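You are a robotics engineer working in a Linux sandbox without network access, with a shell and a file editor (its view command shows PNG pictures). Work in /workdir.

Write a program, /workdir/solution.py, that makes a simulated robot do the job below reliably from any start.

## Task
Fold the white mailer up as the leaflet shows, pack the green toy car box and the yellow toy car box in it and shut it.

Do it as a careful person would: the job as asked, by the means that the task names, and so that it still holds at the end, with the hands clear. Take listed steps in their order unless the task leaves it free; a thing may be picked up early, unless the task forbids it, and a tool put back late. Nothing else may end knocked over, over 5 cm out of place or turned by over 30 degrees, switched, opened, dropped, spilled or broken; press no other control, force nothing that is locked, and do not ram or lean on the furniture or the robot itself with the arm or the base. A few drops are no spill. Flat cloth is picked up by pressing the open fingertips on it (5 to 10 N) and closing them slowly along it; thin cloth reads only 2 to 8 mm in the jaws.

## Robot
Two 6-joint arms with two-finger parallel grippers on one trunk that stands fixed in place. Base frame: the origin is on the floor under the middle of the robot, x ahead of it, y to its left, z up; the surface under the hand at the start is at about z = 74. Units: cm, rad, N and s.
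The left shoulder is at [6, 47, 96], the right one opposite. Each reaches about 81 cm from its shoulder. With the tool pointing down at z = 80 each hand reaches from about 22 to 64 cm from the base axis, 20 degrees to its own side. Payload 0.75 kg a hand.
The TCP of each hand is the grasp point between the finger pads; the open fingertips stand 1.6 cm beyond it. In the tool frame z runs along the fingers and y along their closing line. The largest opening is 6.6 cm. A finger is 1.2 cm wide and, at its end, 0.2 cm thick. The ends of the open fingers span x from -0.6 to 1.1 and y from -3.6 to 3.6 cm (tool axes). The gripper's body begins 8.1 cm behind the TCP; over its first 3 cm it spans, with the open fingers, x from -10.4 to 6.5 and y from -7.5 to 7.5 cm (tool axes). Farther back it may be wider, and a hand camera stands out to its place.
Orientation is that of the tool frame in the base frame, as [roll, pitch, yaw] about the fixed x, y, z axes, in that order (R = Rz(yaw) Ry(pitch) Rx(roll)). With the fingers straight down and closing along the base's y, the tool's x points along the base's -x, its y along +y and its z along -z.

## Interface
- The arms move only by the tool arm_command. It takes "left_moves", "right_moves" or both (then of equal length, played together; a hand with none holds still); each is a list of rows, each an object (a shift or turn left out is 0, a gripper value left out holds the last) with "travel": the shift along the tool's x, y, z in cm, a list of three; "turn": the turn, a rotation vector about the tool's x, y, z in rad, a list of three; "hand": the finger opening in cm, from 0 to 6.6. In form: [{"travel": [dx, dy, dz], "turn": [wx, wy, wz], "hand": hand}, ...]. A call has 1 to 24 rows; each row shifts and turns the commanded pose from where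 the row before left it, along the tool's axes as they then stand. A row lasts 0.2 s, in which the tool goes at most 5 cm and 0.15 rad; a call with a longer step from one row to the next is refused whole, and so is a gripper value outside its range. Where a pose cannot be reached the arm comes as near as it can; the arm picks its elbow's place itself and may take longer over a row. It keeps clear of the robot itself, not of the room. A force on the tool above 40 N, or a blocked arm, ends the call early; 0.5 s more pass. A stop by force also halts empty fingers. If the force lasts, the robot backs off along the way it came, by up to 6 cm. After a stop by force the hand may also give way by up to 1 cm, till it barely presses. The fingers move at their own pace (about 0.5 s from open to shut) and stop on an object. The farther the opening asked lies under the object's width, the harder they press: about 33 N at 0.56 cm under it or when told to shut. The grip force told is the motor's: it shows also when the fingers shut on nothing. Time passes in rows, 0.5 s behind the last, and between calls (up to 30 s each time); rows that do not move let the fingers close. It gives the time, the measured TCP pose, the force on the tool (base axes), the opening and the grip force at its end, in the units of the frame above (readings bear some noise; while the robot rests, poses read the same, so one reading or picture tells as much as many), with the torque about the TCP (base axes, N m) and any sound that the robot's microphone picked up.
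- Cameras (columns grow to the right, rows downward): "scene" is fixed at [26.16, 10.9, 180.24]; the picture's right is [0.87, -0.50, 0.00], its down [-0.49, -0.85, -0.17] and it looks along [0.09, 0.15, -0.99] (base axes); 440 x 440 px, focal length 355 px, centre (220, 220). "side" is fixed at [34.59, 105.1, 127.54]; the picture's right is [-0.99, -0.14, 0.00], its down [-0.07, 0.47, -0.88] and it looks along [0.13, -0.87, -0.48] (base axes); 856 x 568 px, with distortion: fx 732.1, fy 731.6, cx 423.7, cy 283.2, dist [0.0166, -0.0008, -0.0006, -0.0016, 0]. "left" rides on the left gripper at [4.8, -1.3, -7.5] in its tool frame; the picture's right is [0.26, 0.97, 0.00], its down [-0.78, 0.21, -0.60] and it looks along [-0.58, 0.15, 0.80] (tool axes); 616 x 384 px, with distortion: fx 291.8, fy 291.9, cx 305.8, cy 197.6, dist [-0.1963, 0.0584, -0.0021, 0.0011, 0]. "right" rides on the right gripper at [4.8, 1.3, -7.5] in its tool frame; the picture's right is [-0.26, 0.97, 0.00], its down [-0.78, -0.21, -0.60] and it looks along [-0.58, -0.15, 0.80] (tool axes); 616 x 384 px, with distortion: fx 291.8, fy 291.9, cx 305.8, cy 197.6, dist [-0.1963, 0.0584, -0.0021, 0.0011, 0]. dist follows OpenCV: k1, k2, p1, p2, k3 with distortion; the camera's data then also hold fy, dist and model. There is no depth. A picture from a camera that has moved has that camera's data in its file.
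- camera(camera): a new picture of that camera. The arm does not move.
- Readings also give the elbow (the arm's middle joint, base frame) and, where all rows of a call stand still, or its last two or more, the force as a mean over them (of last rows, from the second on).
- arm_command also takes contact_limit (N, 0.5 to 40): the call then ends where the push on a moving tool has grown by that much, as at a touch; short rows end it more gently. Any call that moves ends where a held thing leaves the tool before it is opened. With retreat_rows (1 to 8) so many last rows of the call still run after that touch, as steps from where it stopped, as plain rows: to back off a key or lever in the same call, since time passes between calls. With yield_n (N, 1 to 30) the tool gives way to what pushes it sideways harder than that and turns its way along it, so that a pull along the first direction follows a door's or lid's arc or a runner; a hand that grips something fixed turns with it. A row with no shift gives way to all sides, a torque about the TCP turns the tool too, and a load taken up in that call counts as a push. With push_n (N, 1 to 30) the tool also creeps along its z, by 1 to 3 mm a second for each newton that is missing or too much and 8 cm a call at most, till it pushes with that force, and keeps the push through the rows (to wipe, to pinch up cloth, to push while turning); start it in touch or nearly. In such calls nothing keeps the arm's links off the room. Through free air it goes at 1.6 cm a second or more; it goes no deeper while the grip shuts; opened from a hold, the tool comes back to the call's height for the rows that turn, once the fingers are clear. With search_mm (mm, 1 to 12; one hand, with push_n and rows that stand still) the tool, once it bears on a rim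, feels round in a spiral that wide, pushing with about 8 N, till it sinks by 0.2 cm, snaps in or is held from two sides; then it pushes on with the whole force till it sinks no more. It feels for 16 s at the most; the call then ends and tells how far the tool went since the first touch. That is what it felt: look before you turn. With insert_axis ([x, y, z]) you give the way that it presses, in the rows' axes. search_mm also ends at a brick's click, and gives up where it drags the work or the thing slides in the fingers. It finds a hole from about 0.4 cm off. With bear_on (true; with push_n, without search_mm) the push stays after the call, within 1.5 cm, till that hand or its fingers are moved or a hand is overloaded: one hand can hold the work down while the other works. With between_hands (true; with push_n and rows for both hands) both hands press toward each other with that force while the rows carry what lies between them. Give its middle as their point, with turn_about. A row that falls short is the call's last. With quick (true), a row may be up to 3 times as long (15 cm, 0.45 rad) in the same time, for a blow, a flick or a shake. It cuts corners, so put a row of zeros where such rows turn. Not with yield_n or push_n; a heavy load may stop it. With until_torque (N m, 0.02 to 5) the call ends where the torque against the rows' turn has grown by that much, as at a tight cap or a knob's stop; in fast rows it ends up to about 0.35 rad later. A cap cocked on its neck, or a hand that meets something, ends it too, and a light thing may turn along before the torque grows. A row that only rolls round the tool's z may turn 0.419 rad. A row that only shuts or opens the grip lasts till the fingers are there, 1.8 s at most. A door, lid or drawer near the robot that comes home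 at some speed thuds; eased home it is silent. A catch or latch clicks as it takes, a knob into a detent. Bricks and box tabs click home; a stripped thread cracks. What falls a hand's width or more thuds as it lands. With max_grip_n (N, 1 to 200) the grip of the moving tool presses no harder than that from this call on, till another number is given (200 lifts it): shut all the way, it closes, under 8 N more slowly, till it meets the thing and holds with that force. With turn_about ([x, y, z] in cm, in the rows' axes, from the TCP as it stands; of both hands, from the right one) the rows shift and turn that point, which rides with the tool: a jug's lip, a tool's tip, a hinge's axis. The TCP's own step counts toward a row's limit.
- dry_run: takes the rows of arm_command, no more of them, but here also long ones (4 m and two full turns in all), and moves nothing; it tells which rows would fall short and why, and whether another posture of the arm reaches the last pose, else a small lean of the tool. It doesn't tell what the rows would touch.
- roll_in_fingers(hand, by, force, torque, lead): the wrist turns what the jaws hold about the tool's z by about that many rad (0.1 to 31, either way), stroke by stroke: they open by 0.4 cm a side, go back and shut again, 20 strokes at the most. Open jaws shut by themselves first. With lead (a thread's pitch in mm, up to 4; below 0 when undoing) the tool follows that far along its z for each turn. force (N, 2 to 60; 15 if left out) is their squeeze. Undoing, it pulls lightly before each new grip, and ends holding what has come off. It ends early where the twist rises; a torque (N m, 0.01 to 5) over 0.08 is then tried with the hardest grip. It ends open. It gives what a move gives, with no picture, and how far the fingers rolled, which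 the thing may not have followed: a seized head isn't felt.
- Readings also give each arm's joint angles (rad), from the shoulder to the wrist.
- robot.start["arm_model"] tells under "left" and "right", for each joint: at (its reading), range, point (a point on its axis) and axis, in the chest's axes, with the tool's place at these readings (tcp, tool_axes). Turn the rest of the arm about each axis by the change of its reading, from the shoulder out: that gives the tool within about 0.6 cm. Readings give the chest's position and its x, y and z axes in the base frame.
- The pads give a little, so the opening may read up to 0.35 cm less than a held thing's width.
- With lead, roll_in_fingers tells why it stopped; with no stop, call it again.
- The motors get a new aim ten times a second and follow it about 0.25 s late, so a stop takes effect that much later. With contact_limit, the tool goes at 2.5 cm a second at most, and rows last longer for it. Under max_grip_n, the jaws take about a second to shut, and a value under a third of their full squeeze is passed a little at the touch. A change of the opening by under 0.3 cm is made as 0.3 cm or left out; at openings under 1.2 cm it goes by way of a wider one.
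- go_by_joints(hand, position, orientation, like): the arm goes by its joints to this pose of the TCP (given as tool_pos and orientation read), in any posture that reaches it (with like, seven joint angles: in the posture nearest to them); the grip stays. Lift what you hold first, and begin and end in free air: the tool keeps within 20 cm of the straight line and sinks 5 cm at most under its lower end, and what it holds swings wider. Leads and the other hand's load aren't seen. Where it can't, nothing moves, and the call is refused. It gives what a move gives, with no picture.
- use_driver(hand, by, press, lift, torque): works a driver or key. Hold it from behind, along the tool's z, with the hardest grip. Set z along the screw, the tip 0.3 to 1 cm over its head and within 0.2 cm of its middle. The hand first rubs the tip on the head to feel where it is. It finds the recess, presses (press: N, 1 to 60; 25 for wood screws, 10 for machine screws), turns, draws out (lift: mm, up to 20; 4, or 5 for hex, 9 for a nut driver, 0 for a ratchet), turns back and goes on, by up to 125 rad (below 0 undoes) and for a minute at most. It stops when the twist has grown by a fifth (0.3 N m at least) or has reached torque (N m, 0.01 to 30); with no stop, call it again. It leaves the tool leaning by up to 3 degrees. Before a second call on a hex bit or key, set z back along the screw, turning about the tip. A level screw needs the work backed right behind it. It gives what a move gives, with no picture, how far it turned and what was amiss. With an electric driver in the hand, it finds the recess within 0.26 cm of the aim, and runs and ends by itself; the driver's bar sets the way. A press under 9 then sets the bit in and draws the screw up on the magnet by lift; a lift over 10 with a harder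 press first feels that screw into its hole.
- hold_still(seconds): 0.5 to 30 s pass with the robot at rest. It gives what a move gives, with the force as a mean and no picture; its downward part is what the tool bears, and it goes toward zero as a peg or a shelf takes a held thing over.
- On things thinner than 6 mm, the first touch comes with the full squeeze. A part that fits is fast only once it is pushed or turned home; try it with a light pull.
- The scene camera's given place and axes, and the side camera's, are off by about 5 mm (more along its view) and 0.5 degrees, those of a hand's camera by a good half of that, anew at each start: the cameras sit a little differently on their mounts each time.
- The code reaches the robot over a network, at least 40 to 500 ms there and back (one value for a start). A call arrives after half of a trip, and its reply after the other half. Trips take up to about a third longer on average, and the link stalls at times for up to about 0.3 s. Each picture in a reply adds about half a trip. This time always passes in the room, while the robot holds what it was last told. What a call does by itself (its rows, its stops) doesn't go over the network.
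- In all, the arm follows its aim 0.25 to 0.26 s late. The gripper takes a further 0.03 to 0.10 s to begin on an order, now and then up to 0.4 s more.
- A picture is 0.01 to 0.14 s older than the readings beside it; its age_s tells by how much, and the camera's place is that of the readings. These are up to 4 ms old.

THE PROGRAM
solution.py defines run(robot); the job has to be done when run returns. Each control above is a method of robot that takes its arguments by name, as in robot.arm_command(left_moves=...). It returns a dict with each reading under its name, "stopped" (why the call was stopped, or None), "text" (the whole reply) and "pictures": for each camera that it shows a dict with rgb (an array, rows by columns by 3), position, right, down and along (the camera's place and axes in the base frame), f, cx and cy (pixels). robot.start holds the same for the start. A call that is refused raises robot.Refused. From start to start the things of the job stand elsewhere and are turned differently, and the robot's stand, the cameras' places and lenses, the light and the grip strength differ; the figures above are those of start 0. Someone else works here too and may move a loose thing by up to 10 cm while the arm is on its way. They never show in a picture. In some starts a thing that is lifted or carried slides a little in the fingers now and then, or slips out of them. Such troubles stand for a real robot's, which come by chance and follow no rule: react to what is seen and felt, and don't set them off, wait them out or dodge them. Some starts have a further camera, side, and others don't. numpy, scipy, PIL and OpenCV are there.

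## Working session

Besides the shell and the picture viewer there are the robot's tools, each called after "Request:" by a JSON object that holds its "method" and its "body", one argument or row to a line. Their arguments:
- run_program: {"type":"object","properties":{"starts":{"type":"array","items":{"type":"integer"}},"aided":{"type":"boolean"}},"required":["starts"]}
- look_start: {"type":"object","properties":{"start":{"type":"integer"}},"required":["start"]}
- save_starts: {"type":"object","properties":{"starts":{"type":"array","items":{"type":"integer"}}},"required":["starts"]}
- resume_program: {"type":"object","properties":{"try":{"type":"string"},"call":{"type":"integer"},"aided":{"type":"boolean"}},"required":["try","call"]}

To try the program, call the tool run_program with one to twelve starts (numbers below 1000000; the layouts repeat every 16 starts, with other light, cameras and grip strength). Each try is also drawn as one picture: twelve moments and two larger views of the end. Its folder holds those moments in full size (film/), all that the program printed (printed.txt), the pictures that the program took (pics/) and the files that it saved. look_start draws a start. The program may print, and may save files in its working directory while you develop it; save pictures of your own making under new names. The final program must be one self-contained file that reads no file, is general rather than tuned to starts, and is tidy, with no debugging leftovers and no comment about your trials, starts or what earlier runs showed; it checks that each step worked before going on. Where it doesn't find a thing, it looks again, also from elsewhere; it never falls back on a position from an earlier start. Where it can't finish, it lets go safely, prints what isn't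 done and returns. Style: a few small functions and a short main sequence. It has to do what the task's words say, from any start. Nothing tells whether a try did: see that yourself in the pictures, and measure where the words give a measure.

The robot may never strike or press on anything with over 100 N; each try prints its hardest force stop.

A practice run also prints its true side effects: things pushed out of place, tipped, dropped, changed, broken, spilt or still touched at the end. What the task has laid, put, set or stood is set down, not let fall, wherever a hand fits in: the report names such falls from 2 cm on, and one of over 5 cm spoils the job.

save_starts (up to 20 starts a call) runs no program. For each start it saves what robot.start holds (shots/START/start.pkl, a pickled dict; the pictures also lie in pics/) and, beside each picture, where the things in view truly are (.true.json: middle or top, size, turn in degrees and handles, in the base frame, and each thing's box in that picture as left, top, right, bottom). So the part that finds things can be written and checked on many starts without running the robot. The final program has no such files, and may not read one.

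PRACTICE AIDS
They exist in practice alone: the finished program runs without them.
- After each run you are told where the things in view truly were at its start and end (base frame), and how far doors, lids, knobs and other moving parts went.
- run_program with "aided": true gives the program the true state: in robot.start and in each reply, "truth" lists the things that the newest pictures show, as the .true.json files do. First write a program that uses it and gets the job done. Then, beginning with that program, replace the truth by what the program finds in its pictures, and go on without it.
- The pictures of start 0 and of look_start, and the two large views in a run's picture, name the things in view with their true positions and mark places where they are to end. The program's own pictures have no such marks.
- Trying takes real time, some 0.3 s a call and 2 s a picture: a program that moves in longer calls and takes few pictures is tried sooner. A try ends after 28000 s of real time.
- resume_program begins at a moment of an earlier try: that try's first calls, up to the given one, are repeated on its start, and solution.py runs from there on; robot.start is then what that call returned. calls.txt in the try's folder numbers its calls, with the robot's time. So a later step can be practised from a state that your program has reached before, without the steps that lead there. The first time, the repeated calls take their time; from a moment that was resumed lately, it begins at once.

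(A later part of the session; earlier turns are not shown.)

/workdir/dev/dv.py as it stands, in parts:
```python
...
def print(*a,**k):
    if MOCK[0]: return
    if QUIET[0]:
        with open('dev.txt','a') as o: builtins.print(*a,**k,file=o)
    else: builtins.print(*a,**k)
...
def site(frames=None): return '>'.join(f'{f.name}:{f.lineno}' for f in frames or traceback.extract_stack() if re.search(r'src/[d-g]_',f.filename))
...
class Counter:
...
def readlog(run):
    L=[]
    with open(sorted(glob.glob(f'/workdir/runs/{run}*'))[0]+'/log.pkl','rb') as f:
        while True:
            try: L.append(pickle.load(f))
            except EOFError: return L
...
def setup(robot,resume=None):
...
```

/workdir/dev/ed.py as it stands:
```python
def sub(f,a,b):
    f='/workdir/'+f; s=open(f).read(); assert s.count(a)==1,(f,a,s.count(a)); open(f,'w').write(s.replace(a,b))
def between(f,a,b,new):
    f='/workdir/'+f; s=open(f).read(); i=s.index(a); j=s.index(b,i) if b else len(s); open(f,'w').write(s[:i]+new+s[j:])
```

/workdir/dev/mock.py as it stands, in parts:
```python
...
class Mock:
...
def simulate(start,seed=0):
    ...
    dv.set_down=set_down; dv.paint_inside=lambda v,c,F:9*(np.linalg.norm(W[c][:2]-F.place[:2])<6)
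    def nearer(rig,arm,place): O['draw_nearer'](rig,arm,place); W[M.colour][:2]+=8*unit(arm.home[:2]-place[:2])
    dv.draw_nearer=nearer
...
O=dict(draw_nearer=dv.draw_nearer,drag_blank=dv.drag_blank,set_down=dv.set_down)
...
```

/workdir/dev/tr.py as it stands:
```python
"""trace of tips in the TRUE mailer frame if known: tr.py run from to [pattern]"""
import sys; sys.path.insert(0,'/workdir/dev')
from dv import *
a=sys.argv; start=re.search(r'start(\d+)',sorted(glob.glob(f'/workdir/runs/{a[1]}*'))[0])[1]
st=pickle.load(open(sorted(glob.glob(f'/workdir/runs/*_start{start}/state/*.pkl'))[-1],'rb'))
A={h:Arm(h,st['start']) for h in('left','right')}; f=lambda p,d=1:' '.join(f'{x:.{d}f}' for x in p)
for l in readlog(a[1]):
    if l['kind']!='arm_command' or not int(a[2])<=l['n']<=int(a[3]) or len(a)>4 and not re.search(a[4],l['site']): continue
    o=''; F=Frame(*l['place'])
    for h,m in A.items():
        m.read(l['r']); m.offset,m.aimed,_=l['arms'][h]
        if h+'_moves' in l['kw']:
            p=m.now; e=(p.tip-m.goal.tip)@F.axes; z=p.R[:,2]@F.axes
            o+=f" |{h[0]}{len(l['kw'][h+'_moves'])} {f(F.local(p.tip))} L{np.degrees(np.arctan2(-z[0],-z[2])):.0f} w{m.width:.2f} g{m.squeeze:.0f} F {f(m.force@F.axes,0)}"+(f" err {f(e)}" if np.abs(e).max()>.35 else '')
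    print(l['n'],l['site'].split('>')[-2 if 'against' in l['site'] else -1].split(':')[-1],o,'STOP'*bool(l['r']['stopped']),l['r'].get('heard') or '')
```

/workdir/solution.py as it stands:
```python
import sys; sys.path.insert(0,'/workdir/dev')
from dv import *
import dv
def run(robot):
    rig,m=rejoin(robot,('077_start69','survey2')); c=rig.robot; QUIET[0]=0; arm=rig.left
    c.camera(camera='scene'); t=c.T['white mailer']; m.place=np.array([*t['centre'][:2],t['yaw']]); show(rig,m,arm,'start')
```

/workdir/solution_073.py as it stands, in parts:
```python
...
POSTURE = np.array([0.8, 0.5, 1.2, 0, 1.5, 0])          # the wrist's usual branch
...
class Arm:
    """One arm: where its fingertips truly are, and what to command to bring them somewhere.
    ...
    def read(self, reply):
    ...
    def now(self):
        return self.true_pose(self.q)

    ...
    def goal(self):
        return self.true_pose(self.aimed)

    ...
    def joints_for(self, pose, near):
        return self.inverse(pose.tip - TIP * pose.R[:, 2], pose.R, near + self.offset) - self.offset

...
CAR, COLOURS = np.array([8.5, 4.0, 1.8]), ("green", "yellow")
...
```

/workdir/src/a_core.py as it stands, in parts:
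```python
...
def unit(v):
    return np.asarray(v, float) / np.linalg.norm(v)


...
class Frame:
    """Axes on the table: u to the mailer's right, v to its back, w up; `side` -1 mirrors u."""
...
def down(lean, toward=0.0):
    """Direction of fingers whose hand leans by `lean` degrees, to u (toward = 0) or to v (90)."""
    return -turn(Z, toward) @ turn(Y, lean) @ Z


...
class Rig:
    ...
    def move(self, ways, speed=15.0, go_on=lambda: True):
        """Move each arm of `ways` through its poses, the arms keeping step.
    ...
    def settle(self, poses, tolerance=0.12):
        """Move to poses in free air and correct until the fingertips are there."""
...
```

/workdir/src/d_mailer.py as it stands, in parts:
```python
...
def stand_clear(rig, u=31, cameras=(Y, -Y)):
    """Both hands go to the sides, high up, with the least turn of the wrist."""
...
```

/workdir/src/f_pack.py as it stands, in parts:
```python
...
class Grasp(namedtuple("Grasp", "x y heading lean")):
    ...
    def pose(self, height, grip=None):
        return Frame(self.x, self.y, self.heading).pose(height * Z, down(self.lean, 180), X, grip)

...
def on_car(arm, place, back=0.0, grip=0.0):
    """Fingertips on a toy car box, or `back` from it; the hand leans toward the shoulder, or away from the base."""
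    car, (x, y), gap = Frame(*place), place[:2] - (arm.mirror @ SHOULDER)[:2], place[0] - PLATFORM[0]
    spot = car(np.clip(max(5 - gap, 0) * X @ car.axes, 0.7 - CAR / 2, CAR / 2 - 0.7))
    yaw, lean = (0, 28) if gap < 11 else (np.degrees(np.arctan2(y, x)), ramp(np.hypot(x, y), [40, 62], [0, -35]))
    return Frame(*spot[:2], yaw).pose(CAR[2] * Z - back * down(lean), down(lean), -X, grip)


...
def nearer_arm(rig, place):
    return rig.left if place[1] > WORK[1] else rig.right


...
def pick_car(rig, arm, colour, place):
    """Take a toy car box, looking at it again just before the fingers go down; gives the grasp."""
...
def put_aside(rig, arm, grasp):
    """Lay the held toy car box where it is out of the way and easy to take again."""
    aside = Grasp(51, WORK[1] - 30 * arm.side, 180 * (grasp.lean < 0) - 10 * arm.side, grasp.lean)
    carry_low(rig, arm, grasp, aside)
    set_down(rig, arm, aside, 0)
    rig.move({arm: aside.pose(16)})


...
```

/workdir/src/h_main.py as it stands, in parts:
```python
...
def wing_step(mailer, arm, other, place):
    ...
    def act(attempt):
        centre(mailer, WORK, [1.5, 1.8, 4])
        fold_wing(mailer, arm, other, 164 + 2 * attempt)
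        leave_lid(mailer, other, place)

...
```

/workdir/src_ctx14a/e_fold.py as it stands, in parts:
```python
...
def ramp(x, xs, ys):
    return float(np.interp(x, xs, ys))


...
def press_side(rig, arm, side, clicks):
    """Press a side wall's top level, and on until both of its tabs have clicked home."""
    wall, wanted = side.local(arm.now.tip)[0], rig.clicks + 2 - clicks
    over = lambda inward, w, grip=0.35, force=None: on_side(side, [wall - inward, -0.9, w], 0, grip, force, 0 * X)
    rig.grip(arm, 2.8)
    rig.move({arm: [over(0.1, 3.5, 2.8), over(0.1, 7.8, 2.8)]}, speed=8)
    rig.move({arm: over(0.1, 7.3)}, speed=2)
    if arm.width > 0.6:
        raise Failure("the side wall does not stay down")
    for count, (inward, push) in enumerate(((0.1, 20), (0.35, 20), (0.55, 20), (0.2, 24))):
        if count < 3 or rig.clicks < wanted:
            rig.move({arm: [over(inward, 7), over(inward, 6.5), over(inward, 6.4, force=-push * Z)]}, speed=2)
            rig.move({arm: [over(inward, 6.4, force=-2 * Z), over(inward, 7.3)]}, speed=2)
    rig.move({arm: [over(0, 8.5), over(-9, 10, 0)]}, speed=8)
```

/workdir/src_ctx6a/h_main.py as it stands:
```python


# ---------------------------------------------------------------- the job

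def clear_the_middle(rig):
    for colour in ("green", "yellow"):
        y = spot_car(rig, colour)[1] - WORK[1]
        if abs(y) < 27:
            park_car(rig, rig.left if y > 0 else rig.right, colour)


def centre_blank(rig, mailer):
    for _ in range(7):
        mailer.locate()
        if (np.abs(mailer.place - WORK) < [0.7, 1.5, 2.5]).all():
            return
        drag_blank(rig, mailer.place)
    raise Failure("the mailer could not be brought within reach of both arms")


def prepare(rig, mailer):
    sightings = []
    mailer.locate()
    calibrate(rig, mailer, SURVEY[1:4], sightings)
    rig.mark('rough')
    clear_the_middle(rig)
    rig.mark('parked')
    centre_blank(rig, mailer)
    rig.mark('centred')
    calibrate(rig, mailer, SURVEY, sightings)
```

```bash
cd /workdir && cp solution_073.py solution.py; cat > /tmp/p.py <<'E'
import sys; sys.path.insert(0,'/workdir/dev')
from dv import *
from builtins import print
n=0
for d in sorted(glob.glob('/workdir/runs/0[67]*_*')):
    if not os.path.exists(d+'/state/survey2.pkl'): continue
    r=os.path.basename(d); st=pickle.load(open(d+'/state/survey2.pkl','rb')); A={h:Arm(h,st['start']) for h in('left','right')}
    L=[l for l in readlog(r) if l['kind']=='arm_command']; n+=1
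    for i,l in enumerate(L):
        if l['r']['stopped'] or 'out of reach' in l['r']['text']:
            o=[]
            for h,m in A.items():
                e=[]
                for x in L[i:i+6]:
                    m.read(x['r']); m.offset,m.aimed,push=x['arms'][h]; e.append(np.linalg.norm(m.now.tip-m.goal.tip))
                m.read(l['r'])
                if max(e)>1 or h+'_moves' in l['kw']: o.append(f"{h[0]}{'*'*(h+'_moves' in l['kw'])} F{np.linalg.norm(m.force):.0f} "+' '.join(f'{x:.1f}' for x in e))
            print(r[:3],r[-2:],l['n'],l['site'][-34:],str(l['r']['stopped'])[:14],'|'.join(o))
print(n)
E
python /tmp/p.py | tail -42
```

```text
071 53 710 shut_lid:105>against:40 stopped in row l* F2 0.5 0.4 0.4 0.9 0.9 0.9|r* F7 3.6 1.2 1.0 0.8 0.7 0.9
071 54 376 close_side:299 stopped in row r* F1 0.5 0.5 0.6 0.6 0.2 0.1
071 54 379 close_side:301 stopped in row r* F1 0.6 0.2 0.1 0.2 0.1 0.2
071 54 679 shut_lid:105>against:40 stopped in row l* F1 0.3 0.3 0.3 0.6 0.7 0.7|r* F2 0.3 0.1 0.4 0.2 0.2 0.3
071 56 406 close_side:299 stopped in row r* F3 0.4 0.3 0.5 0.6 0.5 0.4
071 56 409 close_side:301 stopped in row r* F2 0.6 0.5 0.4 0.3 0.2 0.2
071 56 499 close_side:299 stopped in row l* F3 0.2 0.2 0.3 0.3 0.4 0.4
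071 57 354 close_side:299 stopped in row r* F3 0.5 0.3 0.4 0.3 0.5 0.5
071 57 356 close_side:299 stopped in row r* F1 0.4 0.3 0.5 0.5 0.6 0.4
071 57 443 close_side:299 stopped in row l* F2 0.9 0.9 0.7 0.7 0.7 0.3
071 57 445 close_side:301 stopped in row l* F2 0.7 0.7 0.7 0.3 0.4 0.7
071 57 651 shut_lid:105>against:40 stopped in row l* F4 0.4 0.5 0.4 0.5 0.5 0.5|r* F3 0.7 0.5 0.2 0.2 0.2 0.3
071 58 353 close_side:299 stopped in row r* F2 0.3 0.1 0.1 0.1 0.3 0.3
071 58 355 close_side:299 stopped in row r* F2 0.1 0.1 0.3 0.3 0.3 0.3
071 58 357 close_side:301 stopped in row r* F1 0.3 0.3 0.3 0.3 0.6 0.6
071 58 445 close_side:301 stopped in row l* F2 0.3 0.1 0.1 0.3 0.5 0.8
071 59 129 _front_wall:94>flick:70>against:40 stopped in row l* F3 0.4 0.4 0.4 0.7 0.4 0.4|r* F3 3.7 3.4 0.9 0.9 0.9 0.9
071 59 232 fold_back_wall:158>against:40 stopped in row l* F3 0.2 0.1 0.1 0.1 0.2 0.1|r* F2 2.7 1.1 2.0 2.6 0.5 0.1
071 59 388 close_side:299 stopped in row r* F3 0.5 0.5 0.5 0.5 0.5 0.5
071 59 390 close_side:301 stopped in row r* F4 0.5 0.5 0.5 0.5 0.8 0.7
071 59 483 close_side:299 stopped in row l* F2 0.6 0.5 0.2 0.2 0.2 0.1
071 59 485 close_side:301 stopped in row l* F1 0.2 0.2 0.2 0.1 0.5 0.5
071 59 486 close_side:301 stopped in row l* F2 0.2 0.2 0.1 0.5 0.5 0.1
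071 60 85 drag_blank:186 stopped in row l* F3 0.6 0.4 1.0 0.3 0.3 0.3|r* F5 0.7 0.5 0.6 0.1 0.4 0.4
071 60 404 close_side:299 stopped in row r* F3 0.7 0.7 0.6 0.6 0.4 0.2
071 60 406 close_side:299 stopped in row r* F1 0.6 0.6 0.4 0.2 0.2 0.4
071 60 408 close_side:301 stopped in row r* F4 0.4 0.2 0.2 0.4 0.4 0.6
071 60 495 close_side:299 stopped in row l* F1 0.8 0.3 0.3 0.3 0.3 0.6
071 62 384 close_side:299 stopped in row r* F3 0.6 0.6 0.5 0.2 0.3 0.8
074 67 462 close_side:299 stopped in row r* F4 0.6 0.6 0.5 0.5 0.4 0.3
074 67 464 close_side:299 stopped in row r* F3 0.5 0.5 0.4 0.3 0.3 0.5
074 67 466 close_side:301 stopped in row r* F2 0.4 0.3 0.3 0.5 0.3 0.4
074 67 555 close_side:299 stopped in row l* F2 0.7 0.7 0.4 0.3 0.3 0.3
074 67 557 close_side:299 stopped in row l* F2 0.4 0.3 0.3 0.3 0.4 0.6
074 67 754 shut_lid:105>against:40 stopped in row l* F6 0.4 0.5 0.6 0.5 0.5 0.5|r* F2 0.3 0.3 0.5 0.3 0.4 0.1
074 72 389 close_side:299 stopped in row r* F1 0.3 0.3 0.3 0.3 0.5 0.4
074 72 391 close_side:299 stopped in row r* F1 0.3 0.3 0.5 0.4 0.3 0.3
074 72 476 close_side:299 stopped in row l* F2 0.5 0.3 0.4 0.4 0.5 0.5
074 72 478 close_side:299 stopped in row l* F2 0.4 0.4 0.5 0.5 0.1 0.2
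074 72 481 close_side:299 stopped in row l* F1 0.5 0.1 0.2 0.2 0.2 0.4
074 72 634 ack_car:149>carry_low:109>carry:98 stopped in row r* F1 0.2 0.0 0.3 0.3 0.3 0.2
38
```

```bash
cd /workdir && python - <<'E'
import sys; sys.path.insert(0,'dev')
from ed import *
sub('src/e_fold.py','''    rig.move({arm: over(0.1, 7.3)}, speed=2)
''','''    rig.settle({arm: over(0.1, 7.8, 2.8)}, 0.4)
    rig.move({arm: over(0.1, 7.3)}, speed=2)
''')
E
python dev/tr.py 074_start72 598 648 | cut -c1-110; grep -a "^6[0-4][0-9] " runs/074_start72/dev.txt | cut -c1-220
```

```text
598   |l1 -17.0 -2.0 11.9 L0 w6.60 g0 F 2 2 -3  
599 134  |l9 -0.1 0.0 9.0 L0 w6.60 g0 F -7 -3 -0  
601 137  |l9 -16.9 -2.1 12.0 L-0 w6.60 g0 F 5 2 -3  
603 75  |r3 22.1 -2.5 13.8 L19 w6.60 g0 F -4 5 -1  
604 75  |r18 22.0 -2.4 14.0 L1 w6.60 g0 F 1 -0 -2  
605 75  |r5 23.5 -2.0 8.8 L1 w6.60 g0 F 0 -2 2  
606 75  |r2 23.4 -1.6 3.6 L1 w6.60 g0 F -1 0 2  
608 83  |r4 23.9 -1.8 0.7 L0 w6.60 g0 F -1 0 2  
609 85  |r1 23.9 -1.8 0.5 L0 w3.92 g8 F 1 1 4  
610 98  |r2 24.0 -1.9 2.3 L-0 w3.96 g0 F -2 1 -5  
611   |r1 24.0 -1.9 2.4 L-0 w6.58 g0 F -3 3 -4  
612   |r7 23.9 -3.8 12.1 L-0 w6.58 g0 F 1 -0 -4  
613   |l1 -17.0 -2.1 12.0 L-0 w6.60 g0 F 4 3 -2  
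614   |l7 -17.0 -4.3 21.5 L-0 w6.60 g0 F -1 1 -4  
615 71  |l24 -23.2 -1.0 11.9 L-19 w6.60 g0 F 1 1 3 |r24 22.8 -0.4 12.2 L20 w6.58 g0 F 2 -4 1  
619   |l19 -17.1 -2.0 11.9 L-0 w6.60 g0 F -3 -3 -0  
621   |l1 -16.9 -1.9 12.0 L-0 w6.60 g0 F -0 1 -1  
622 134  |l9 -0.1 0.0 8.9 L-0 w6.60 g0 F -7 -4 1  
624 137  |l9 -16.9 -2.1 11.9 L-0 w6.60 g0 F 4 4 -1  
626 75  |r3 22.1 -2.5 13.8 L20 w6.58 g0 F -3 5 -2  
627 75  |r18 22.0 -2.5 14.0 L1 w6.58 g0 F 2 -2 -1  
628 75  |r5 23.6 -1.9 8.9 L1 w6.58 g0 F -2 0 2  
629 75  |r2 23.7 -1.7 3.5 L0 w6.58 g0 F 0 1 3  
631 83  |r4 24.0 -2.0 0.7 L-0 w6.58 g0 F 0 0 2  
632 85  |r1 24.0 -2.0 0.5 L-0 w3.92 g8 F 2 -0 2  
633 98  |r2 24.1 -2.1 2.4 L-1 w3.92 g8 F -1 2 -5  
634 98  |r3 17.9 -2.0 2.6 L0 w1.91 g0 F 1 -0 1 STOP 
635   |r1 17.9 -2.0 2.6 L-0 w6.60 g0 F -0 -1 -1  
636   |r7 18.0 -3.9 12.1 L-1 w6.60 g0 F 0 1 -3  
637   |l1 -17.0 -2.3 11.8 L-0 w6.60 g0 F -0 -1 0  
638   |l7 -16.9 -4.6 21.2 L0 w6.60 g0 F 0 0 -3  
639 71  |l24 -23.0 -1.1 11.8 L-20 w6.60 g0 F 1 0 3 |r24 23.0 -0.7 11.8 L20 w6.60 g0 F -3 6 -2  
643   |l19 -16.8 -1.9 12.1 L-0 w6.60 g0 F -4 -4 0  
645   |l1 -17.2 -2.1 11.8 L0 w6.60 g0 F 1 2 0  
646   |l1 -16.8 -2.1 12.0 L-0 w6.60 g0 F -0 0 -4  
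647 134  |l9 0.1 -0.0 9.2 L-0 w6.60 g0 F -7 -4 1  
610 BACKOFF pack_car:149>carry_low:108>carry:100
618 SEEN [ 38.3   4.6 -91. ]  
634 >> pack_car:149>carry_low:109>carry:98 ['stopped in row 3 (right hand): the held thing left the tool; the commanded pose is now the measured one']
634 BACKOFF pack_car:149>carry_low:109>carry:98
642 SEEN [ 38.3   4.6 -91. ]  
```

```bash
cd /workdir && sed -i 's/164 + 2 \* attempt/163 + 2 * attempt/' src/h_main.py && python - <<'E'
import sys; sys.path.insert(0,'dev')
from ed import *
sub('dev/mock.py',"def nearer(rig,arm,place): O['draw_nearer'](rig,arm,place); W[M.colour][:2]+=8*unit(arm.home[:2]-place[:2])","def nearer(rig,arm,place): W[M.colour]=O['draw_nearer'](rig,arm,place); print('drawn',place,W[M.colour]); return W[M.colour]")
E
cat > /tmp/c.py <<'E'
import sys; sys.path.insert(0,'/workdir/dev')
import mock
from mock import *
import dv,collections
rs=np.random.RandomState(int(sys.argv[1])); res=collections.Counter()
for k in range(60):
    M=Mock(pickle.load(open('/workdir/shots/0/start.pkl','rb'))); b,m=dv.setup(M)
    for a in b.arms: a.offset=np.radians(np.clip(rs.randn(6)*[1.5,1,1.5,2.5,2.5,2.5],-5,5))
    P=[np.array([rs.choice([rs.uniform(17.5,28),rs.uniform(28,63)]),rs.choice([rs.uniform(30,60),rs.uniform(-35,7)]),rs.uniform(-50,50) if k%3 else rs.uniform(-90,90)])]
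    M.tag=str(P[0].round()); dv.stand_clear(b); n=[0]
    dv.find_car=lambda *a:P[0]; dv.holds_car=lambda a:True; dv.Rig.look=lambda s,arm=None:0
    def nearer(rig,arm,place): n[0]+=1; P[0]=O['draw_nearer'](rig,arm,place); return P[0]
    dv.draw_nearer=nearer
    try:
        arm=dv.nearer_arm(b,P[0]); g=dv.pick_car(b,arm,'green',P[0]); dv.put_aside(b,arm,g); res[n[0]]+=1
    except dv.Failure as e: print(M.tag,P[0].round(),n,e,site(traceback.extract_tb(sys.exc_info()[2])))
print(res)
E
for s in 1 2 3 4; do timeout 500 python /tmp/c.py $s > /tmp/c$s.txt 2>&1 & done; wait; cat /tmp/c?.txt | cut -c1-150 | head -60
```

```text
[47.  4. -1.] 7 pick_car:89>draw_nearer:50 ** MOCK {'r sing': -0.3}
[ 62.   4. -17.] [ 62.   4. -17.] [0] the right arm cannot reach [60.  2. 83.] pick_car:81
[ 44.   2. -23.] 7 pick_car:89>draw_nearer:50 ** MOCK {'r sing': -1.1}
Counter({0: 43, 1: 16})
[59.  1. 75.] [59.  1. 75.] [1] the right arm cannot reach [59.  0. 77.] pick_car:89>draw_nearer:48
Counter({0: 45, 1: 14})
Counter({0: 52, 1: 8})
Counter({0: 49, 1: 11})
```

```bash
cd /workdir && python - <<'E'
import sys; sys.path.insert(0,'dev')
from ed import *
between('src/f_pack.py','def on_car','def spot_car','''def on_car(arm, place, back=0.0, grip=0.0, force=None):
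    """Fingertips on a toy car box, or `back` from it; the hand leans toward the shoulder, or away from the base."""
    car, (x, y), gap = Frame(*place), place[:2] - (arm.mirror @ SHOULDER)[:2], place[0] - PLATFORM[0]
    spot = car(np.clip(max(5 - gap, 0) * X @ car.axes, 0.7 - CAR / 2, CAR / 2 - 0.7))
    yaw, lean = (0, 28) if gap < 15 else (np.degrees(np.arctan2(y, x)), ramp(np.hypot(x, y), [43, 70], [0, -47]))
    return Frame(*spot[:2], yaw).pose(CAR[2] * Z - back * down(lean), down(lean), -X, grip)._replace(force=force)


def draw_nearer(rig, arm, place):
    """Slide a toy car box toward the middle of the arm's reach, with shut fingers resting on it; gives its place."""
    at, way = partial(on_car, arm), unit((arm.home - place) * [1, 0.5, 0])
    goal = place + 9 * way
    rig.move({arm: [at(place, 3), at(place, 1), at(place, force=-6 * Z), at(goal, force=2 * way - 6 * Z)]}, speed=4)
    rig.move({arm: [at(goal), at(goal, 5)]}, speed=4)
    return goal


''')
E
sed -i "s/rs.uniform(28,63)\]),rs.choice(\[rs.uniform(30,60),rs.uniform(-35,7)\])/rs.uniform(28,63),rs.uniform(50,63)]),rs.choice([rs.uniform(30,60),rs.uniform(-35,7)])/; s/range(60)/range(100)/" /tmp/c.py
for s in 1 2 3 4; do timeout 550 python /tmp/c.py $s > /tmp/c$s.txt 2>&1 & done; wait; cat /tmp/c?.txt | cut -c1-150 | head -60
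```

```text
[ 57.  -3. -11.] 4 pick_car:81 ** MOCK {'r sing': -0.4}
[ 57.  -3. -11.] 5 pick_car:81 ** MOCK {'r sing': -1.0}
[ 57.  -3. -11.] 6 pick_car:81 ** MOCK {'r sing': -0.9}
[ 56.  -2. -31.] 4 pick_car:81 ** MOCK {'r sing': -0.3}
[ 56.  -2. -31.] 5 pick_car:81 ** MOCK {'r sing': -0.2}
[59.  3. 47.] 4 pick_car:81 ** MOCK {'r sing': -1.0}
[59.  3. 47.] 5 pick_car:81 ** MOCK {'r sing': -1.4}
[59.  3. 47.] 6 pick_car:81 ** MOCK {'r sing': -1.5}
[59.  3. 47.] 7 pick_car:81 ** MOCK {'r sing': -0.3}
[59.  3. 47.] 8 pick_car:81 ** MOCK {'r sing': -0.1}
[ 60.   2. -18.] 5 pick_car:81 ** MOCK {'r sing': -1.5}
[ 60.   2. -18.] 6 pick_car:81 ** MOCK {'r sing': -1.5}
[ 51.   4. -10.] 4 pick_car:81 ** MOCK {'r sing': -1.5}
[ 51.   4. -10.] 5 pick_car:81 ** MOCK {'r sing': -1.2}
[ 51.   4. -10.] 6 pick_car:81 ** MOCK {'r sing': -1.5}
[ 51.   4. -10.] 7 pick_car:81 ** MOCK {'r sing': -0.0}
[ 53.   2. -33.] 4 pick_car:81 ** MOCK {'r sing': -1.2}
[ 53.   2. -33.] 5 pick_car:81 ** MOCK {'r sing': -1.1}
[ 54.   2. -25.] 4 pick_car:81 ** MOCK {'r sing': -1.3}
[ 54.   2. -25.] 5 pick_car:81 ** MOCK {'r sing': -1.2}
Counter({0: 79, 1: 19, 2: 2})
[60. -2. -2.] 5 pick_car:81 ** MOCK {'r sing': -1.4}
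[60. -2. -2.] 6 pick_car:81 ** MOCK {'r sing': -1.5}
[60. -2. -2.] 7 pick_car:81 ** MOCK {'r sing': -0.5}
[60. -2. -2.] 8 pick_car:81 ** MOCK {'r sing': -0.0}
[61.  2. 44.] 4 pick_car:81 ** MOCK {'r sing': -0.3}
[61.  2. 44.] 5 pick_car:81 ** MOCK {'r sing': -1.5}
[61.  2. 44.] 6 pick_car:81 ** MOCK {'r sing': -1.5}
[61.  2. 44.] 7 pick_car:81 ** MOCK {'r sing': -0.6}
[60.  6. 38.] 4 pick_car:81 ** MOCK {'l sing': -1.3}
[60.  6. 38.] 5 pick_car:81 ** MOCK {'l sing': -1.5}
[60.  6. 38.] 6 pick_car:81 ** MOCK {'l sing': -0.8}
[60.  6. 38.] 7 pick_car:81 ** MOCK {'l sing': -0.2}
[60.  6. 38.] 8 pick_car:89>draw_nearer:49 ** MOCK {'l sing': -0.1}
[60. 58. -2.] 14 put_aside:131>carry_low:118>carry:107 ** MOCK {'l sing': -0.2}
Counter({0: 86, 1: 12, 2: 2})
[63. -0. 36.] 5 pick_car:81 ** MOCK {'r sing': -1.4}
[63. -0. 36.] 6 pick_car:81 ** MOCK {'r sing': -1.4}
[63. -0. 36.] 7 pick_car:81 ** MOCK {'r sing': -0.5}
[63. -0. 36.] [63. -0. 36.] [1] the right arm cannot reach [63. -0. 76.] pick_car:89>draw_nearer:49
[ 63.  -3. -27.] 5 pick_car:81 ** MOCK {'r sing': -1.4}
[ 63.  -3. -27.] 6 pick_car:81 ** MOCK {'r sing': -1.5}
[ 63.  -3. -27.] 7 pick_car:81 ** MOCK {'r sing': -0.1}
[ 53.  -1. -69.] 5 pick_car:81 ** MOCK {'r sing': -0.2}
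[ 53.  -1. -69.] 6 pick_car:81 ** MOCK {'r sing': -0.1}
[ 63.   4. -22.] 5 pick_car:81 ** MOCK {'r sing': -1.4}
[ 63.   4. -22.] 6 pick_car:81 ** MOCK {'r sing': -1.4}
[ 63.   4. -22.] [ 63.   4. -22.] [1] the right arm cannot reach [61.  2. 78.] pick_car:89>draw_nearer:49
[ 57.   2. -66.] 4 pick_car:81 ** MOCK {'r sing': -1.1}
[ 57.   2. -66.] 5 pick_car:81 ** MOCK {'r sing': -1.4}
[ 57.   2. -66.] 6 pick_car:81 ** MOCK {'r sing': -1.5}
[ 57.   2. -66.] 7 pick_car:81 ** MOCK {'r sing': -0.3}
[ 57.   2. -66.] 8 pick_car:81 ** MOCK {'r sing': -0.6}
[ 57.   2. -66.] 9 pick_car:89>draw_nearer:49 ** MOCK {'r sing': -0.5}
Counter({0: 79, 1: 17, 2: 2})
[58.  3. 20.] 4 pick_car:81 ** MOCK {'r sing': -0.1}
[58.  3. 20.] 5 pick_car:81 ** MOCK {'r sing': -1.4}
[58.  3. 20.] 6 pick_car:81 ** MOCK {'r sing': -1.4}
[ 62.  -4. -69.] 5 pick_car:81 ** MOCK {'r sing': -1.4}
[ 62.  -4. -69.] 6 pick_car:81 ** MOCK {'r sing': -1.2}
```

```bash
cd /workdir && cmp solution.py solution_073.py; sed -n '/^def on_car/,/^def spot_car/p' src/f_pack.py; cat > /tmp/d.py <<'E'
import sys; sys.path.insert(0,'/workdir/dev')
from dv import *
from builtins import print
a=Arm('right',pickle.load(open('/workdir/shots/0/start.pkl','rb')))
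for r in (45,52,58,62,65,68,70,72):
    o=[]
    for L in (10,18,24,30,35,40):
        Q=np.array([a.joints_for(Frame(6+r,-47,0).pose(CAR[2]*Z-b*down(-L),down(-L),-X),POSTURE) for b in(0,5)])
        o.append(f'{L}:{Q[:,2].min():.2f}/{Q[:,4].min():5.2f}')
    print(r,*o)
E
python /tmp/d.py
```

```text
def on_car(arm, place, back=0.0, grip=0.0, force=None):
    """Fingertips on a toy car box, or `back` from it; the hand leans toward the shoulder, or away from the base."""
    car, (x, y), gap = Frame(*place), place[:2] - (arm.mirror @ SHOULDER)[:2], place[0] - PLATFORM[0]
    spot = car(np.clip(max(5 - gap, 0) * X @ car.axes, 0.7 - CAR / 2, CAR / 2 - 0.7))
    yaw, lean = (0, 28) if gap < 15 else (np.degrees(np.arctan2(y, x)), ramp(np.hypot(x, y), [43, 70], [0, -47]))
    return Frame(*spot[:2], yaw).pose(CAR[2] * Z - back * down(lean), down(lean), -X, grip)._replace(force=force)


def draw_nearer(rig, arm, place):
    """Slide a toy car box toward the middle of the arm's reach, with shut fingers resting on it; gives its place."""
    at, way = partial(on_car, arm), unit((arm.home - place) * [1, 0.5, 0])
    goal = place + 9 * way
    rig.move({arm: [at(place, 3), at(place, 1), at(place, force=-6 * Z), at(goal, force=2 * way - 6 * Z)]}, speed=4)
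    rig.move({arm: [at(goal), at(goal, 5)]}, speed=4)
    return goal


def spot_car(rig, colour):
45 10:1.84/ 0.59 18:1.97/ 0.37 24:2.06/ 0.20 30:2.14/ 0.02 35:2.20/-0.13 40:2.25/-0.29
52 10:1.49/ 0.76 18:1.65/ 0.53 24:1.75/ 0.35 30:1.84/ 0.18 35:1.91/ 0.03 40:1.97/-0.12
58 10:1.12/ 0.95 18:1.32/ 0.70 24:1.44/ 0.51 30:1.55/ 0.33 35:1.63/ 0.18 40:1.70/ 0.03
62 10:0.75/ 1.13 18:1.03/ 0.84 24:1.19/ 0.64 30:1.32/ 0.45 35:1.41/ 0.29 40:1.49/ 0.13
65 10:0.20/ 1.41 18:0.74/ 0.99 24:0.96/ 0.76 30:1.12/ 0.55 35:1.23/ 0.38 40:1.32/ 0.21
68 10:0.20/ 1.41 18:0.20/ 1.20 24:0.62/ 0.89 30:0.86/ 0.65 35:1.01/ 0.47 40:1.12/ 0.30
70 10:0.20/ 1.41 18:0.20/ 1.26 24:0.20/ 1.01 30:0.62/ 0.74 35:0.82/ 0.54 40:0.96/ 0.36
72 10:0.20/ 1.41 18:0.20/ 1.26 24:0.20/ 1.14 30:0.20/ 0.85 35:0.54/ 0.63 40:0.75/ 0.44
```

```bash
cd /workdir && sed -i 's/\[43, 70\], \[0, -47\]/[43, 74], [0, -42]/' src/f_pack.py; for s in 1 2 3 4; do timeout 550 python /tmp/c.py $s > /tmp/c$s.txt 2>&1 & done; wait; cat /tmp/c?.txt | cut -c1-150 | head -24; bash dev/build.sh; python dev/mock.py '[14]' | tail -8 | cut -c1-150
```

```text
[59.  3. 47.] 4 pick_car:81 ** MOCK {'r sing': -1.5}
[59.  3. 47.] 5 pick_car:81 ** MOCK {'r sing': -1.3}
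[59.  3. 47.] [59.  3. 47.] [1] the right arm cannot reach [59.  3. 76.] pick_car:89>draw_nearer:49
[ 60.   2. -18.] [ 60.   2. -18.] [1] the right arm cannot reach [60.  2. 76.] pick_car:89>draw_nearer:49
Counter({0: 79, 1: 18, 2: 1})
[61.  2. 44.] 4 pick_car:81 ** MOCK {'r sing': -1.3}
[61.  2. 44.] 5 pick_car:81 ** MOCK {'r sing': -1.2}
[61.  2. 44.] [61.  2. 44.] [1] the right arm cannot reach [61.  2. 76.] pick_car:89>draw_nearer:49
[60. 58. -2.] 14 put_aside:131>carry_low:118>carry:107 ** MOCK {'l sing': -0.2}
Counter({0: 86, 1: 11, 2: 2})
[63. -0. 36.] 4 pick_car:81 ** MOCK {'r sing': -0.5}
[63. -0. 36.] 5 pick_car:81 ** MOCK {'r sing': -0.4}
[63. -0. 36.] [63. -0. 36.] [1] the right arm cannot reach [62. -1. 77.] pick_car:89>draw_nearer:49
[ 63.  -3. -27.] [ 63.  -3. -27.] [1] the right arm cannot reach [63. -3. 76.] pick_car:89>draw_nearer:49
[ 63.   4. -22.] 4 pick_car:81 ** MOCK {'r sing': -0.5}
[ 63.   4. -22.] 5 pick_car:81 ** MOCK {'r sing': -0.3}
[ 63.   4. -22.] [ 63.   4. -22.] [1] the right arm cannot reach [61.  3. 78.] pick_car:89>draw_nearer:49
[ 57.   2. -66.] 4 pick_car:81 ** MOCK {'r sing': -0.4}
[ 57.   2. -66.] 5 pick_car:81 ** MOCK {'r sing': -0.3}
Counter({0: 79, 1: 17, 2: 1})
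[58.  3. 20.] 4 pick_car:81 ** MOCK {'r sing': -0.3}
[58.  3. 20.] 5 pick_car:81 ** MOCK {'r sing': -0.1}
[58.  3. 20.] [58.  3. 20.] [1] the right arm cannot reach [58.  3. 76.] pick_car:89>draw_nearer:49
[ 62.  -4. -69.] 4 pick_car:81 ** MOCK {'r sing': -0.1}
once: ['__call__']
1785 lines; over 120: []
[14] 73 fold_front_wall:102>against:40 ** MOCK {'hands': -0.7}
[14] 74 fold_front_wall:103 ** MOCK {'hands': -0.4}
[14] 75 fold_front_wall:103 ** MOCK {'hands': -0.4}
[14] 76 fold_front_wall:105>against:40 ** MOCK {'hands': -0.8}
mock done 492 calls 4060 rows
```

```bash
cd /workdir && cp solution.py solution_080.py && rm -rf src_ctx14b && cp -r src src_ctx14b && head -3 solution.py
```

```text
"""Fold the white mailer, pack the two toy car boxes in it and shut it."""
import re
from collections import namedtuple
```

Request:
{"method": "run_program", "body": {
  "starts": [78,79,80,81,82,83,84,85,86,87,88,89]
}}

```text
start 78: the program ran to its end; ended at 1350 s after 644 calls; force stops 0; side effects: none; picture: runs/080_start78/film.png
truly, at the start (base frame, cm): white mailer middle [32.3, 14.4, 74.1], turned -96.0 degrees; green toy car box middle [49.6, 42.4, 74.9], turned -28.0 degrees; white mailer inside top [32.7, 14.4, 74.3], turned -96.0 degrees; yellow toy car box middle [38.9, -11.4, 74.9], turned 20.0 degrees; white mailer right wall top middle [30.6, -0.8, 74.1], turned to 0.0 degrees (shut 90.0, open 0.0); white mailer right inner wall middle [30.2, -4.1, 74.1], turned to 0.0 degrees (shut 90.0, open 0.0); white mailer right back ear middle [39.3, 2.7, 74.1], turned to 0.0 degrees (shut 90.0, open 0.0); white mailer right outer wall middle [31.0, 2.6, 74.1], turned to -0.0 degrees (shut 90.0, open 0.0); white mailer right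 lid wing middle [47.9, 2.7, 74.1], turned to 0.0 degrees (shut 90.0, open 0.0); white mailer left inner wall middle [34.4, 32.9, 74.1], turned to 0.0 degrees (shut 90.0, open 0.0); white mailer right front ear middle [22.8, 4.6, 74.1], turned to -0.0 degrees (shut 90.0, open 0.0); white mailer back wall middle [40.7, 13.5, 74.1], turned to -0.0 degrees (shut 90.0, open 0.0); white mailer left wall top middle [34.0, 29.6, 74.1], turned to 0.0 degrees (shut 90.0, open 0.0); white mailer lid middle [48.9, 12.5, 74.1], turned to -0.0 degrees (shut 90.0, open 0.0); white mailer left outer wall middle [33.6, 26.2, 74.1], turned to -0.0 degrees (shut 90.0, open 0.0); white mailer front wall middle [23.9, 15.4, 74.1], turned to 0.0 degrees (shut 90.0, open 0.0)
truly, at the end (base frame, cm): white mailer middle [37.3, 1.9, 74.1], turned -89.0 degrees; green toy car box middle [37.9, 4.7, 75.2], turned -178.0 degrees; white mailer inside top [37.7, 1.9, 74.3], turned -89.0 degrees; yellow toy car box middle [38.0, -0.7, 75.2], turned 1.0 degrees; white mailer right wall top middle [37.5, -6.7, 80.2], turned to 92.4 degrees (shut 90.0, open 0.0); white mailer right outer wall middle [37.5, -7.0, 77.2], turned to 89.6 degrees (shut 90.0, open 0.0); white mailer right lid wing middle [37.6, -5.9, 77.8], turned to 89.1 degrees (shut 90.0, open 0.0); white mailer right inner wall middle [37.5, -6.3, 77.2], turned to 86.9 degrees (shut 90.0, open 0.0); white mailer right back ear middle [40.5, -6.6, 77.0], turned to 89.5 degrees (shut 90.0, open 0.0); white mailer right front ear middle [34.5, -6.7, 77.1], turned to 89.5 degrees (shut 90.0, open 0.0); white mailer left wall top middle [37.1, 10.4, 80.2], turned to 93.0 degrees (shut 90.0, open 0.0); white mailer left outer wall middle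 [37.1, 10.7, 77.2], turned to 89.6 degrees (shut 90.0, open 0.0); white mailer left back ear middle [40.1, 10.4, 77.0], turned to 89.5 degrees (shut 90.0, open 0.0); white mailer left inner wall middle [37.1, 10.0, 77.2], turned to 86.3 degrees (shut 90.0, open 0.0); white mailer left lid wing middle [37.2, 9.6, 77.8], turned to 89.0 degrees (shut 90.0, open 0.0); white mailer left front ear middle [34.0, 10.3, 77.1], turned to 89.5 degrees (shut 90.0, open 0.0)
truly, parts that move: white mailer right wall top turns from 90 (shut) to 0 (open) degrees: 0 at the start, 0 to 96.3 on the way, 92.4 at the end; white mailer right inner wall turns from 90 (shut) to 0 (open) degrees: 0 at the start, -0.1 to 100.4 on the way, 86.9 at the end; white mailer right back ear turns from 90 (shut) to 0 (open) degrees: 0 at the start, -46.2 to 171.2 on the way, 89.5 at the end; white mailer right outer wall turns from 90 (shut) to 0 (open) degrees: -0 at the start, -0.1 to 90.5 on the way, 89.6 at the end; white mailer right lid wing turns from 90 (shut) to 0 (open) degrees: 0 at the start, 0 to 165.9 on the way, 89.1 at the end; white mailer left inner wall turns from 90 (shut) to 0 (open) degrees: 0 at the start, 0 to 109.5 on the way, 86.3 at the end; white mailer right front ear turns from 90 (shut) to 0 (open) degrees: -0 at the start, -74.5 to 172 on the way, 89.5 at the end; white mailer back wall turns from 90 (shut) to 0 (open) degrees: -0 at the start, -0 to 135.1 on the way, 91 at the end
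fold the front wall up: the wall's edge slipped off the finger
The mailer is folded, packed and shut.

start 79: the program ran to its end; ended at 1338 s after 633 calls; force stops 2, the hardest at 41 N; side effects: none; picture: runs/080_start79/film.png
truly, at the start (base frame, cm): white mailer middle [33.2, 21.7, 74.1], turned -116.0 degrees; green toy car box middle [27.2, 47.6, 74.9], turned 12.0 degrees; white mailer inside top [33.5, 21.5, 74.3], turned -116.0 degrees; yellow toy car box middle [37.9, -6.8, 74.9], turned -40.0 degrees; white mailer right inner wall middle [25.1, 4.9, 74.1], turned to 0.0 degrees (shut 90.0, open 0.0); white mailer right wall top middle [26.6, 7.9, 74.1], turned to 0.0 degrees (shut 90.0, open 0.0); white mailer right outer wall middle [28.0, 10.9, 74.1], turned to -0.0 degrees (shut 90.0, open 0.0); white mailer right back ear middle [36.0, 8.3, 74.1], turned to 0.0 degrees (shut 90.0, open 0.0); white mailer right front ear middle [21.0, 15.5, 74.1], turned to -0.0 degrees (shut 90.0, open 0.0); white mailer right lid wing middle [44.0, 5.5, 74.1], turned to 0.0 degrees (shut 90.0, open 0.0); white mailer left front ear middle [30.4, 35.1, 74.1], turned to -0.0 degrees (shut 90.0, open 0.0); white mailer left inner wall middle [41.2, 38.5, 74.1], turned to 0.0 degrees (shut 90.0, open 0.0); white mailer left wall top middle [39.8, 35.5, 74.1], turned to 0.0 degrees (shut 90.0, open 0.0); white mailer back wall middle [40.8, 18.0, 74.1], turned to -0.0 degrees (shut 90.0, open 0.0); white mailer left outer wall middle [38.3, 32.4, 74.1], turned to -0.0 degrees (shut 90.0, open 0.0); white mailer lid middle [48.3, 14.4, 74.1], turned to -0.0 degrees (shut 90.0, open 0.0)
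truly, at the end (base frame, cm): white mailer middle [36.8, 2.2, 74.1], turned -90.0 degrees; green toy car box middle [36.8, 5.1, 75.2], turned -178.0 degrees; white mailer inside top [37.2, 2.2, 74.3], turned -90.0 degrees; yellow toy car box middle [36.7, -0.3, 75.2], turned 1.0 degrees; white mailer right wall top middle [36.8, -6.4, 80.2], turned to 92.9 degrees (shut 90.0, open 0.0); white mailer right outer wall middle [36.8, -6.7, 77.2], turned to 89.6 degrees (shut 90.0, open 0.0); white mailer right back ear middle [39.8, -6.3, 77.0], turned to 89.5 degrees (shut 90.0, open 0.0); white mailer right inner wall middle [36.8, -6.0, 77.2], turned to 86.4 degrees (shut 90.0, open 0.0); white mailer right lid wing middle [36.9, -5.5, 77.8], turned to 90.0 degrees (shut 90.0, open 0.0); white mailer right front ear middle [33.8, -6.4, 77.1], turned to 89.5 degrees (shut 90.0, open 0.0); white mailer left wall top middle [36.8, 10.7, 80.2], turned to 92.8 degrees (shut 90.0, open 0.0); white mailer left outer wall middle [36.8, 11.0, 77.2], turned to 89.6 degrees (shut 90.0, open 0.0); white mailer left back ear middle [39.7, 10.7, 77.0], turned to 89.5 degrees (shut 90.0, open 0.0); white mailer left inner wall middle [36.8, 10.3, 77.2], turned to 86.5 degrees (shut 90.0, open 0.0); white mailer left lid wing middle [36.9, 9.9, 77.8], turned to 89.0 degrees (shut 90.0, open 0.0); white mailer left front ear middle [33.7, 10.7, 77.1], turned to 89.5 degrees (shut 90.0, open 0.0)
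truly, parts that move: white mailer right inner wall turns from 90 (shut) to 0 (open) degrees: 0 at the start, -0.1 to 108.8 on the way, 86.4 at the end; white mailer right wall top turns from 90 (shut) to 0 (open) degrees: 0 at the start, 0 to 97.7 on the way, 92.9 at the end; white mailer right outer wall turns from 90 (shut) to 0 (open) degrees: -0 at the start, -0 to 90.6 on the way, 89.6 at the end; white mailer right back ear turns from 90 (shut) to 0 (open) degrees: 0 at the start, -46.7 to 172 on the way, 89.5 at the end; white mailer right front ear turns from 90 (shut) to 0 (open) degrees: -0 at the start, -76.1 to 172 on the way, 89.5 at the end; white mailer right lid wing turns from 90 (shut) to 0 (open) degrees: 0 at the start, 0 to 170.2 on the way, 90 at the end; white mailer left front ear turns from 90 (shut) to 0 (open) degrees: -0 at the start, -76.1 to 172 on the way, 89.5 at the end; white mailer left inner wall turns from 90 (shut) to 0 (open) degrees: 0 at the start, 0 to 109.3 on the way, 86.5 at the end
The mailer is folded, packed and shut.

start 80: the program ran to its end; ended at 1598 s after 729 calls; force stops 0; side effects: none; picture: runs/080_start80/film.png
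truly, at the start (base frame, cm): white mailer middle [40.4, 23.9, 74.1], turned -54.0 degrees; green toy car box middle [39.7, 47.3, 74.9], turned 12.0 degrees; white mailer inside top [40.7, 24.2, 74.3], turned -54.0 degrees; yellow toy car box middle [40.3, -9.4, 74.9], turned 18.0 degrees; white mailer right front ear middle [40.1, 10.2, 74.1], turned to -0.0 degrees (shut 90.0, open 0.0); white mailer left inner wall middle [29.3, 38.9, 74.1], turned to 0.0 degrees (shut 90.0, open 0.0); white mailer left wall top middle [31.3, 36.2, 74.1], turned to 0.0 degrees (shut 90.0, open 0.0); white mailer front wall middle [33.6, 18.9, 74.1], turned to 0.0 degrees (shut 90.0, open 0.0); white mailer left outer wall middle [33.3, 33.5, 74.1], turned to -0.0 degrees (shut 90.0, open 0.0); white mailer left front ear middle [27.2, 27.8, 74.1], turned to -0.0 degrees (shut 90.0, open 0.0); white mailer left back ear middle [40.6, 37.6, 74.1], turned to 0.0 degrees (shut 90.0, open 0.0); white mailer right outer wall middle [47.4, 14.3, 74.1], turned to -0.0 degrees (shut 90.0, open 0.0); white mailer right wall top middle [49.4, 11.6, 74.1], turned to 0.0 degrees (shut 90.0, open 0.0); white mailer right inner wall middle [51.4, 8.9, 74.1], turned to 0.0 degrees (shut 90.0, open 0.0); white mailer left lid wing middle [48.0, 41.9, 74.1], turned to 0.0 degrees (shut 90.0, open 0.0); white mailer back wall middle [47.2, 29.0, 74.1], turned to -0.0 degrees (shut 90.0, open 0.0)
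truly, at the end (base frame, cm): white mailer middle [37.7, 2.3, 74.1], turned -91.0 degrees; green toy car box middle [38.0, 5.2, 75.2], turned -180.0 degrees; white mailer inside top [38.1, 2.3, 74.3], turned -91.0 degrees; yellow toy car box middle [37.9, 0.3, 75.2], turned 1.0 degrees; white mailer right wall top middle [37.6, -6.2, 80.3], turned to 90.3 degrees (shut 90.0, open 0.0); white mailer right outer wall middle [37.6, -6.5, 77.2], turned to 89.5 degrees (shut 90.0, open 0.0); white mailer right back ear middle [40.5, -6.2, 77.0], turned to 89.5 degrees (shut 90.0, open 0.0); white mailer right inner wall middle [37.6, -5.8, 77.2], turned to 89.0 degrees (shut 90.0, open 0.0); white mailer right lid wing middle [37.7, -5.4, 77.8], turned to 89.9 degrees (shut 90.0, open 0.0); white mailer right front ear middle [34.5, -6.2, 77.1], turned to 89.5 degrees (shut 90.0, open 0.0); white mailer left wall top middle [37.8, 10.8, 80.2], turned to 91.9 degrees (shut 90.0, open 0.0); white mailer left outer wall middle [37.8, 11.2, 77.2], turned to 89.6 degrees (shut 90.0, open 0.0); white mailer left back ear middle [40.7, 10.8, 77.0], turned to 89.5 degrees (shut 90.0, open 0.0); white mailer left inner wall middle [37.8, 10.4, 77.2], turned to 87.4 degrees (shut 90.0, open 0.0); white mailer left front ear middle [34.7, 10.8, 77.1], turned to 89.5 degrees (shut 90.0, open 0.0); white mailer left lid wing middle [37.9, 9.9, 77.8], turned to 91.8 degrees (shut 90.0, open 0.0)
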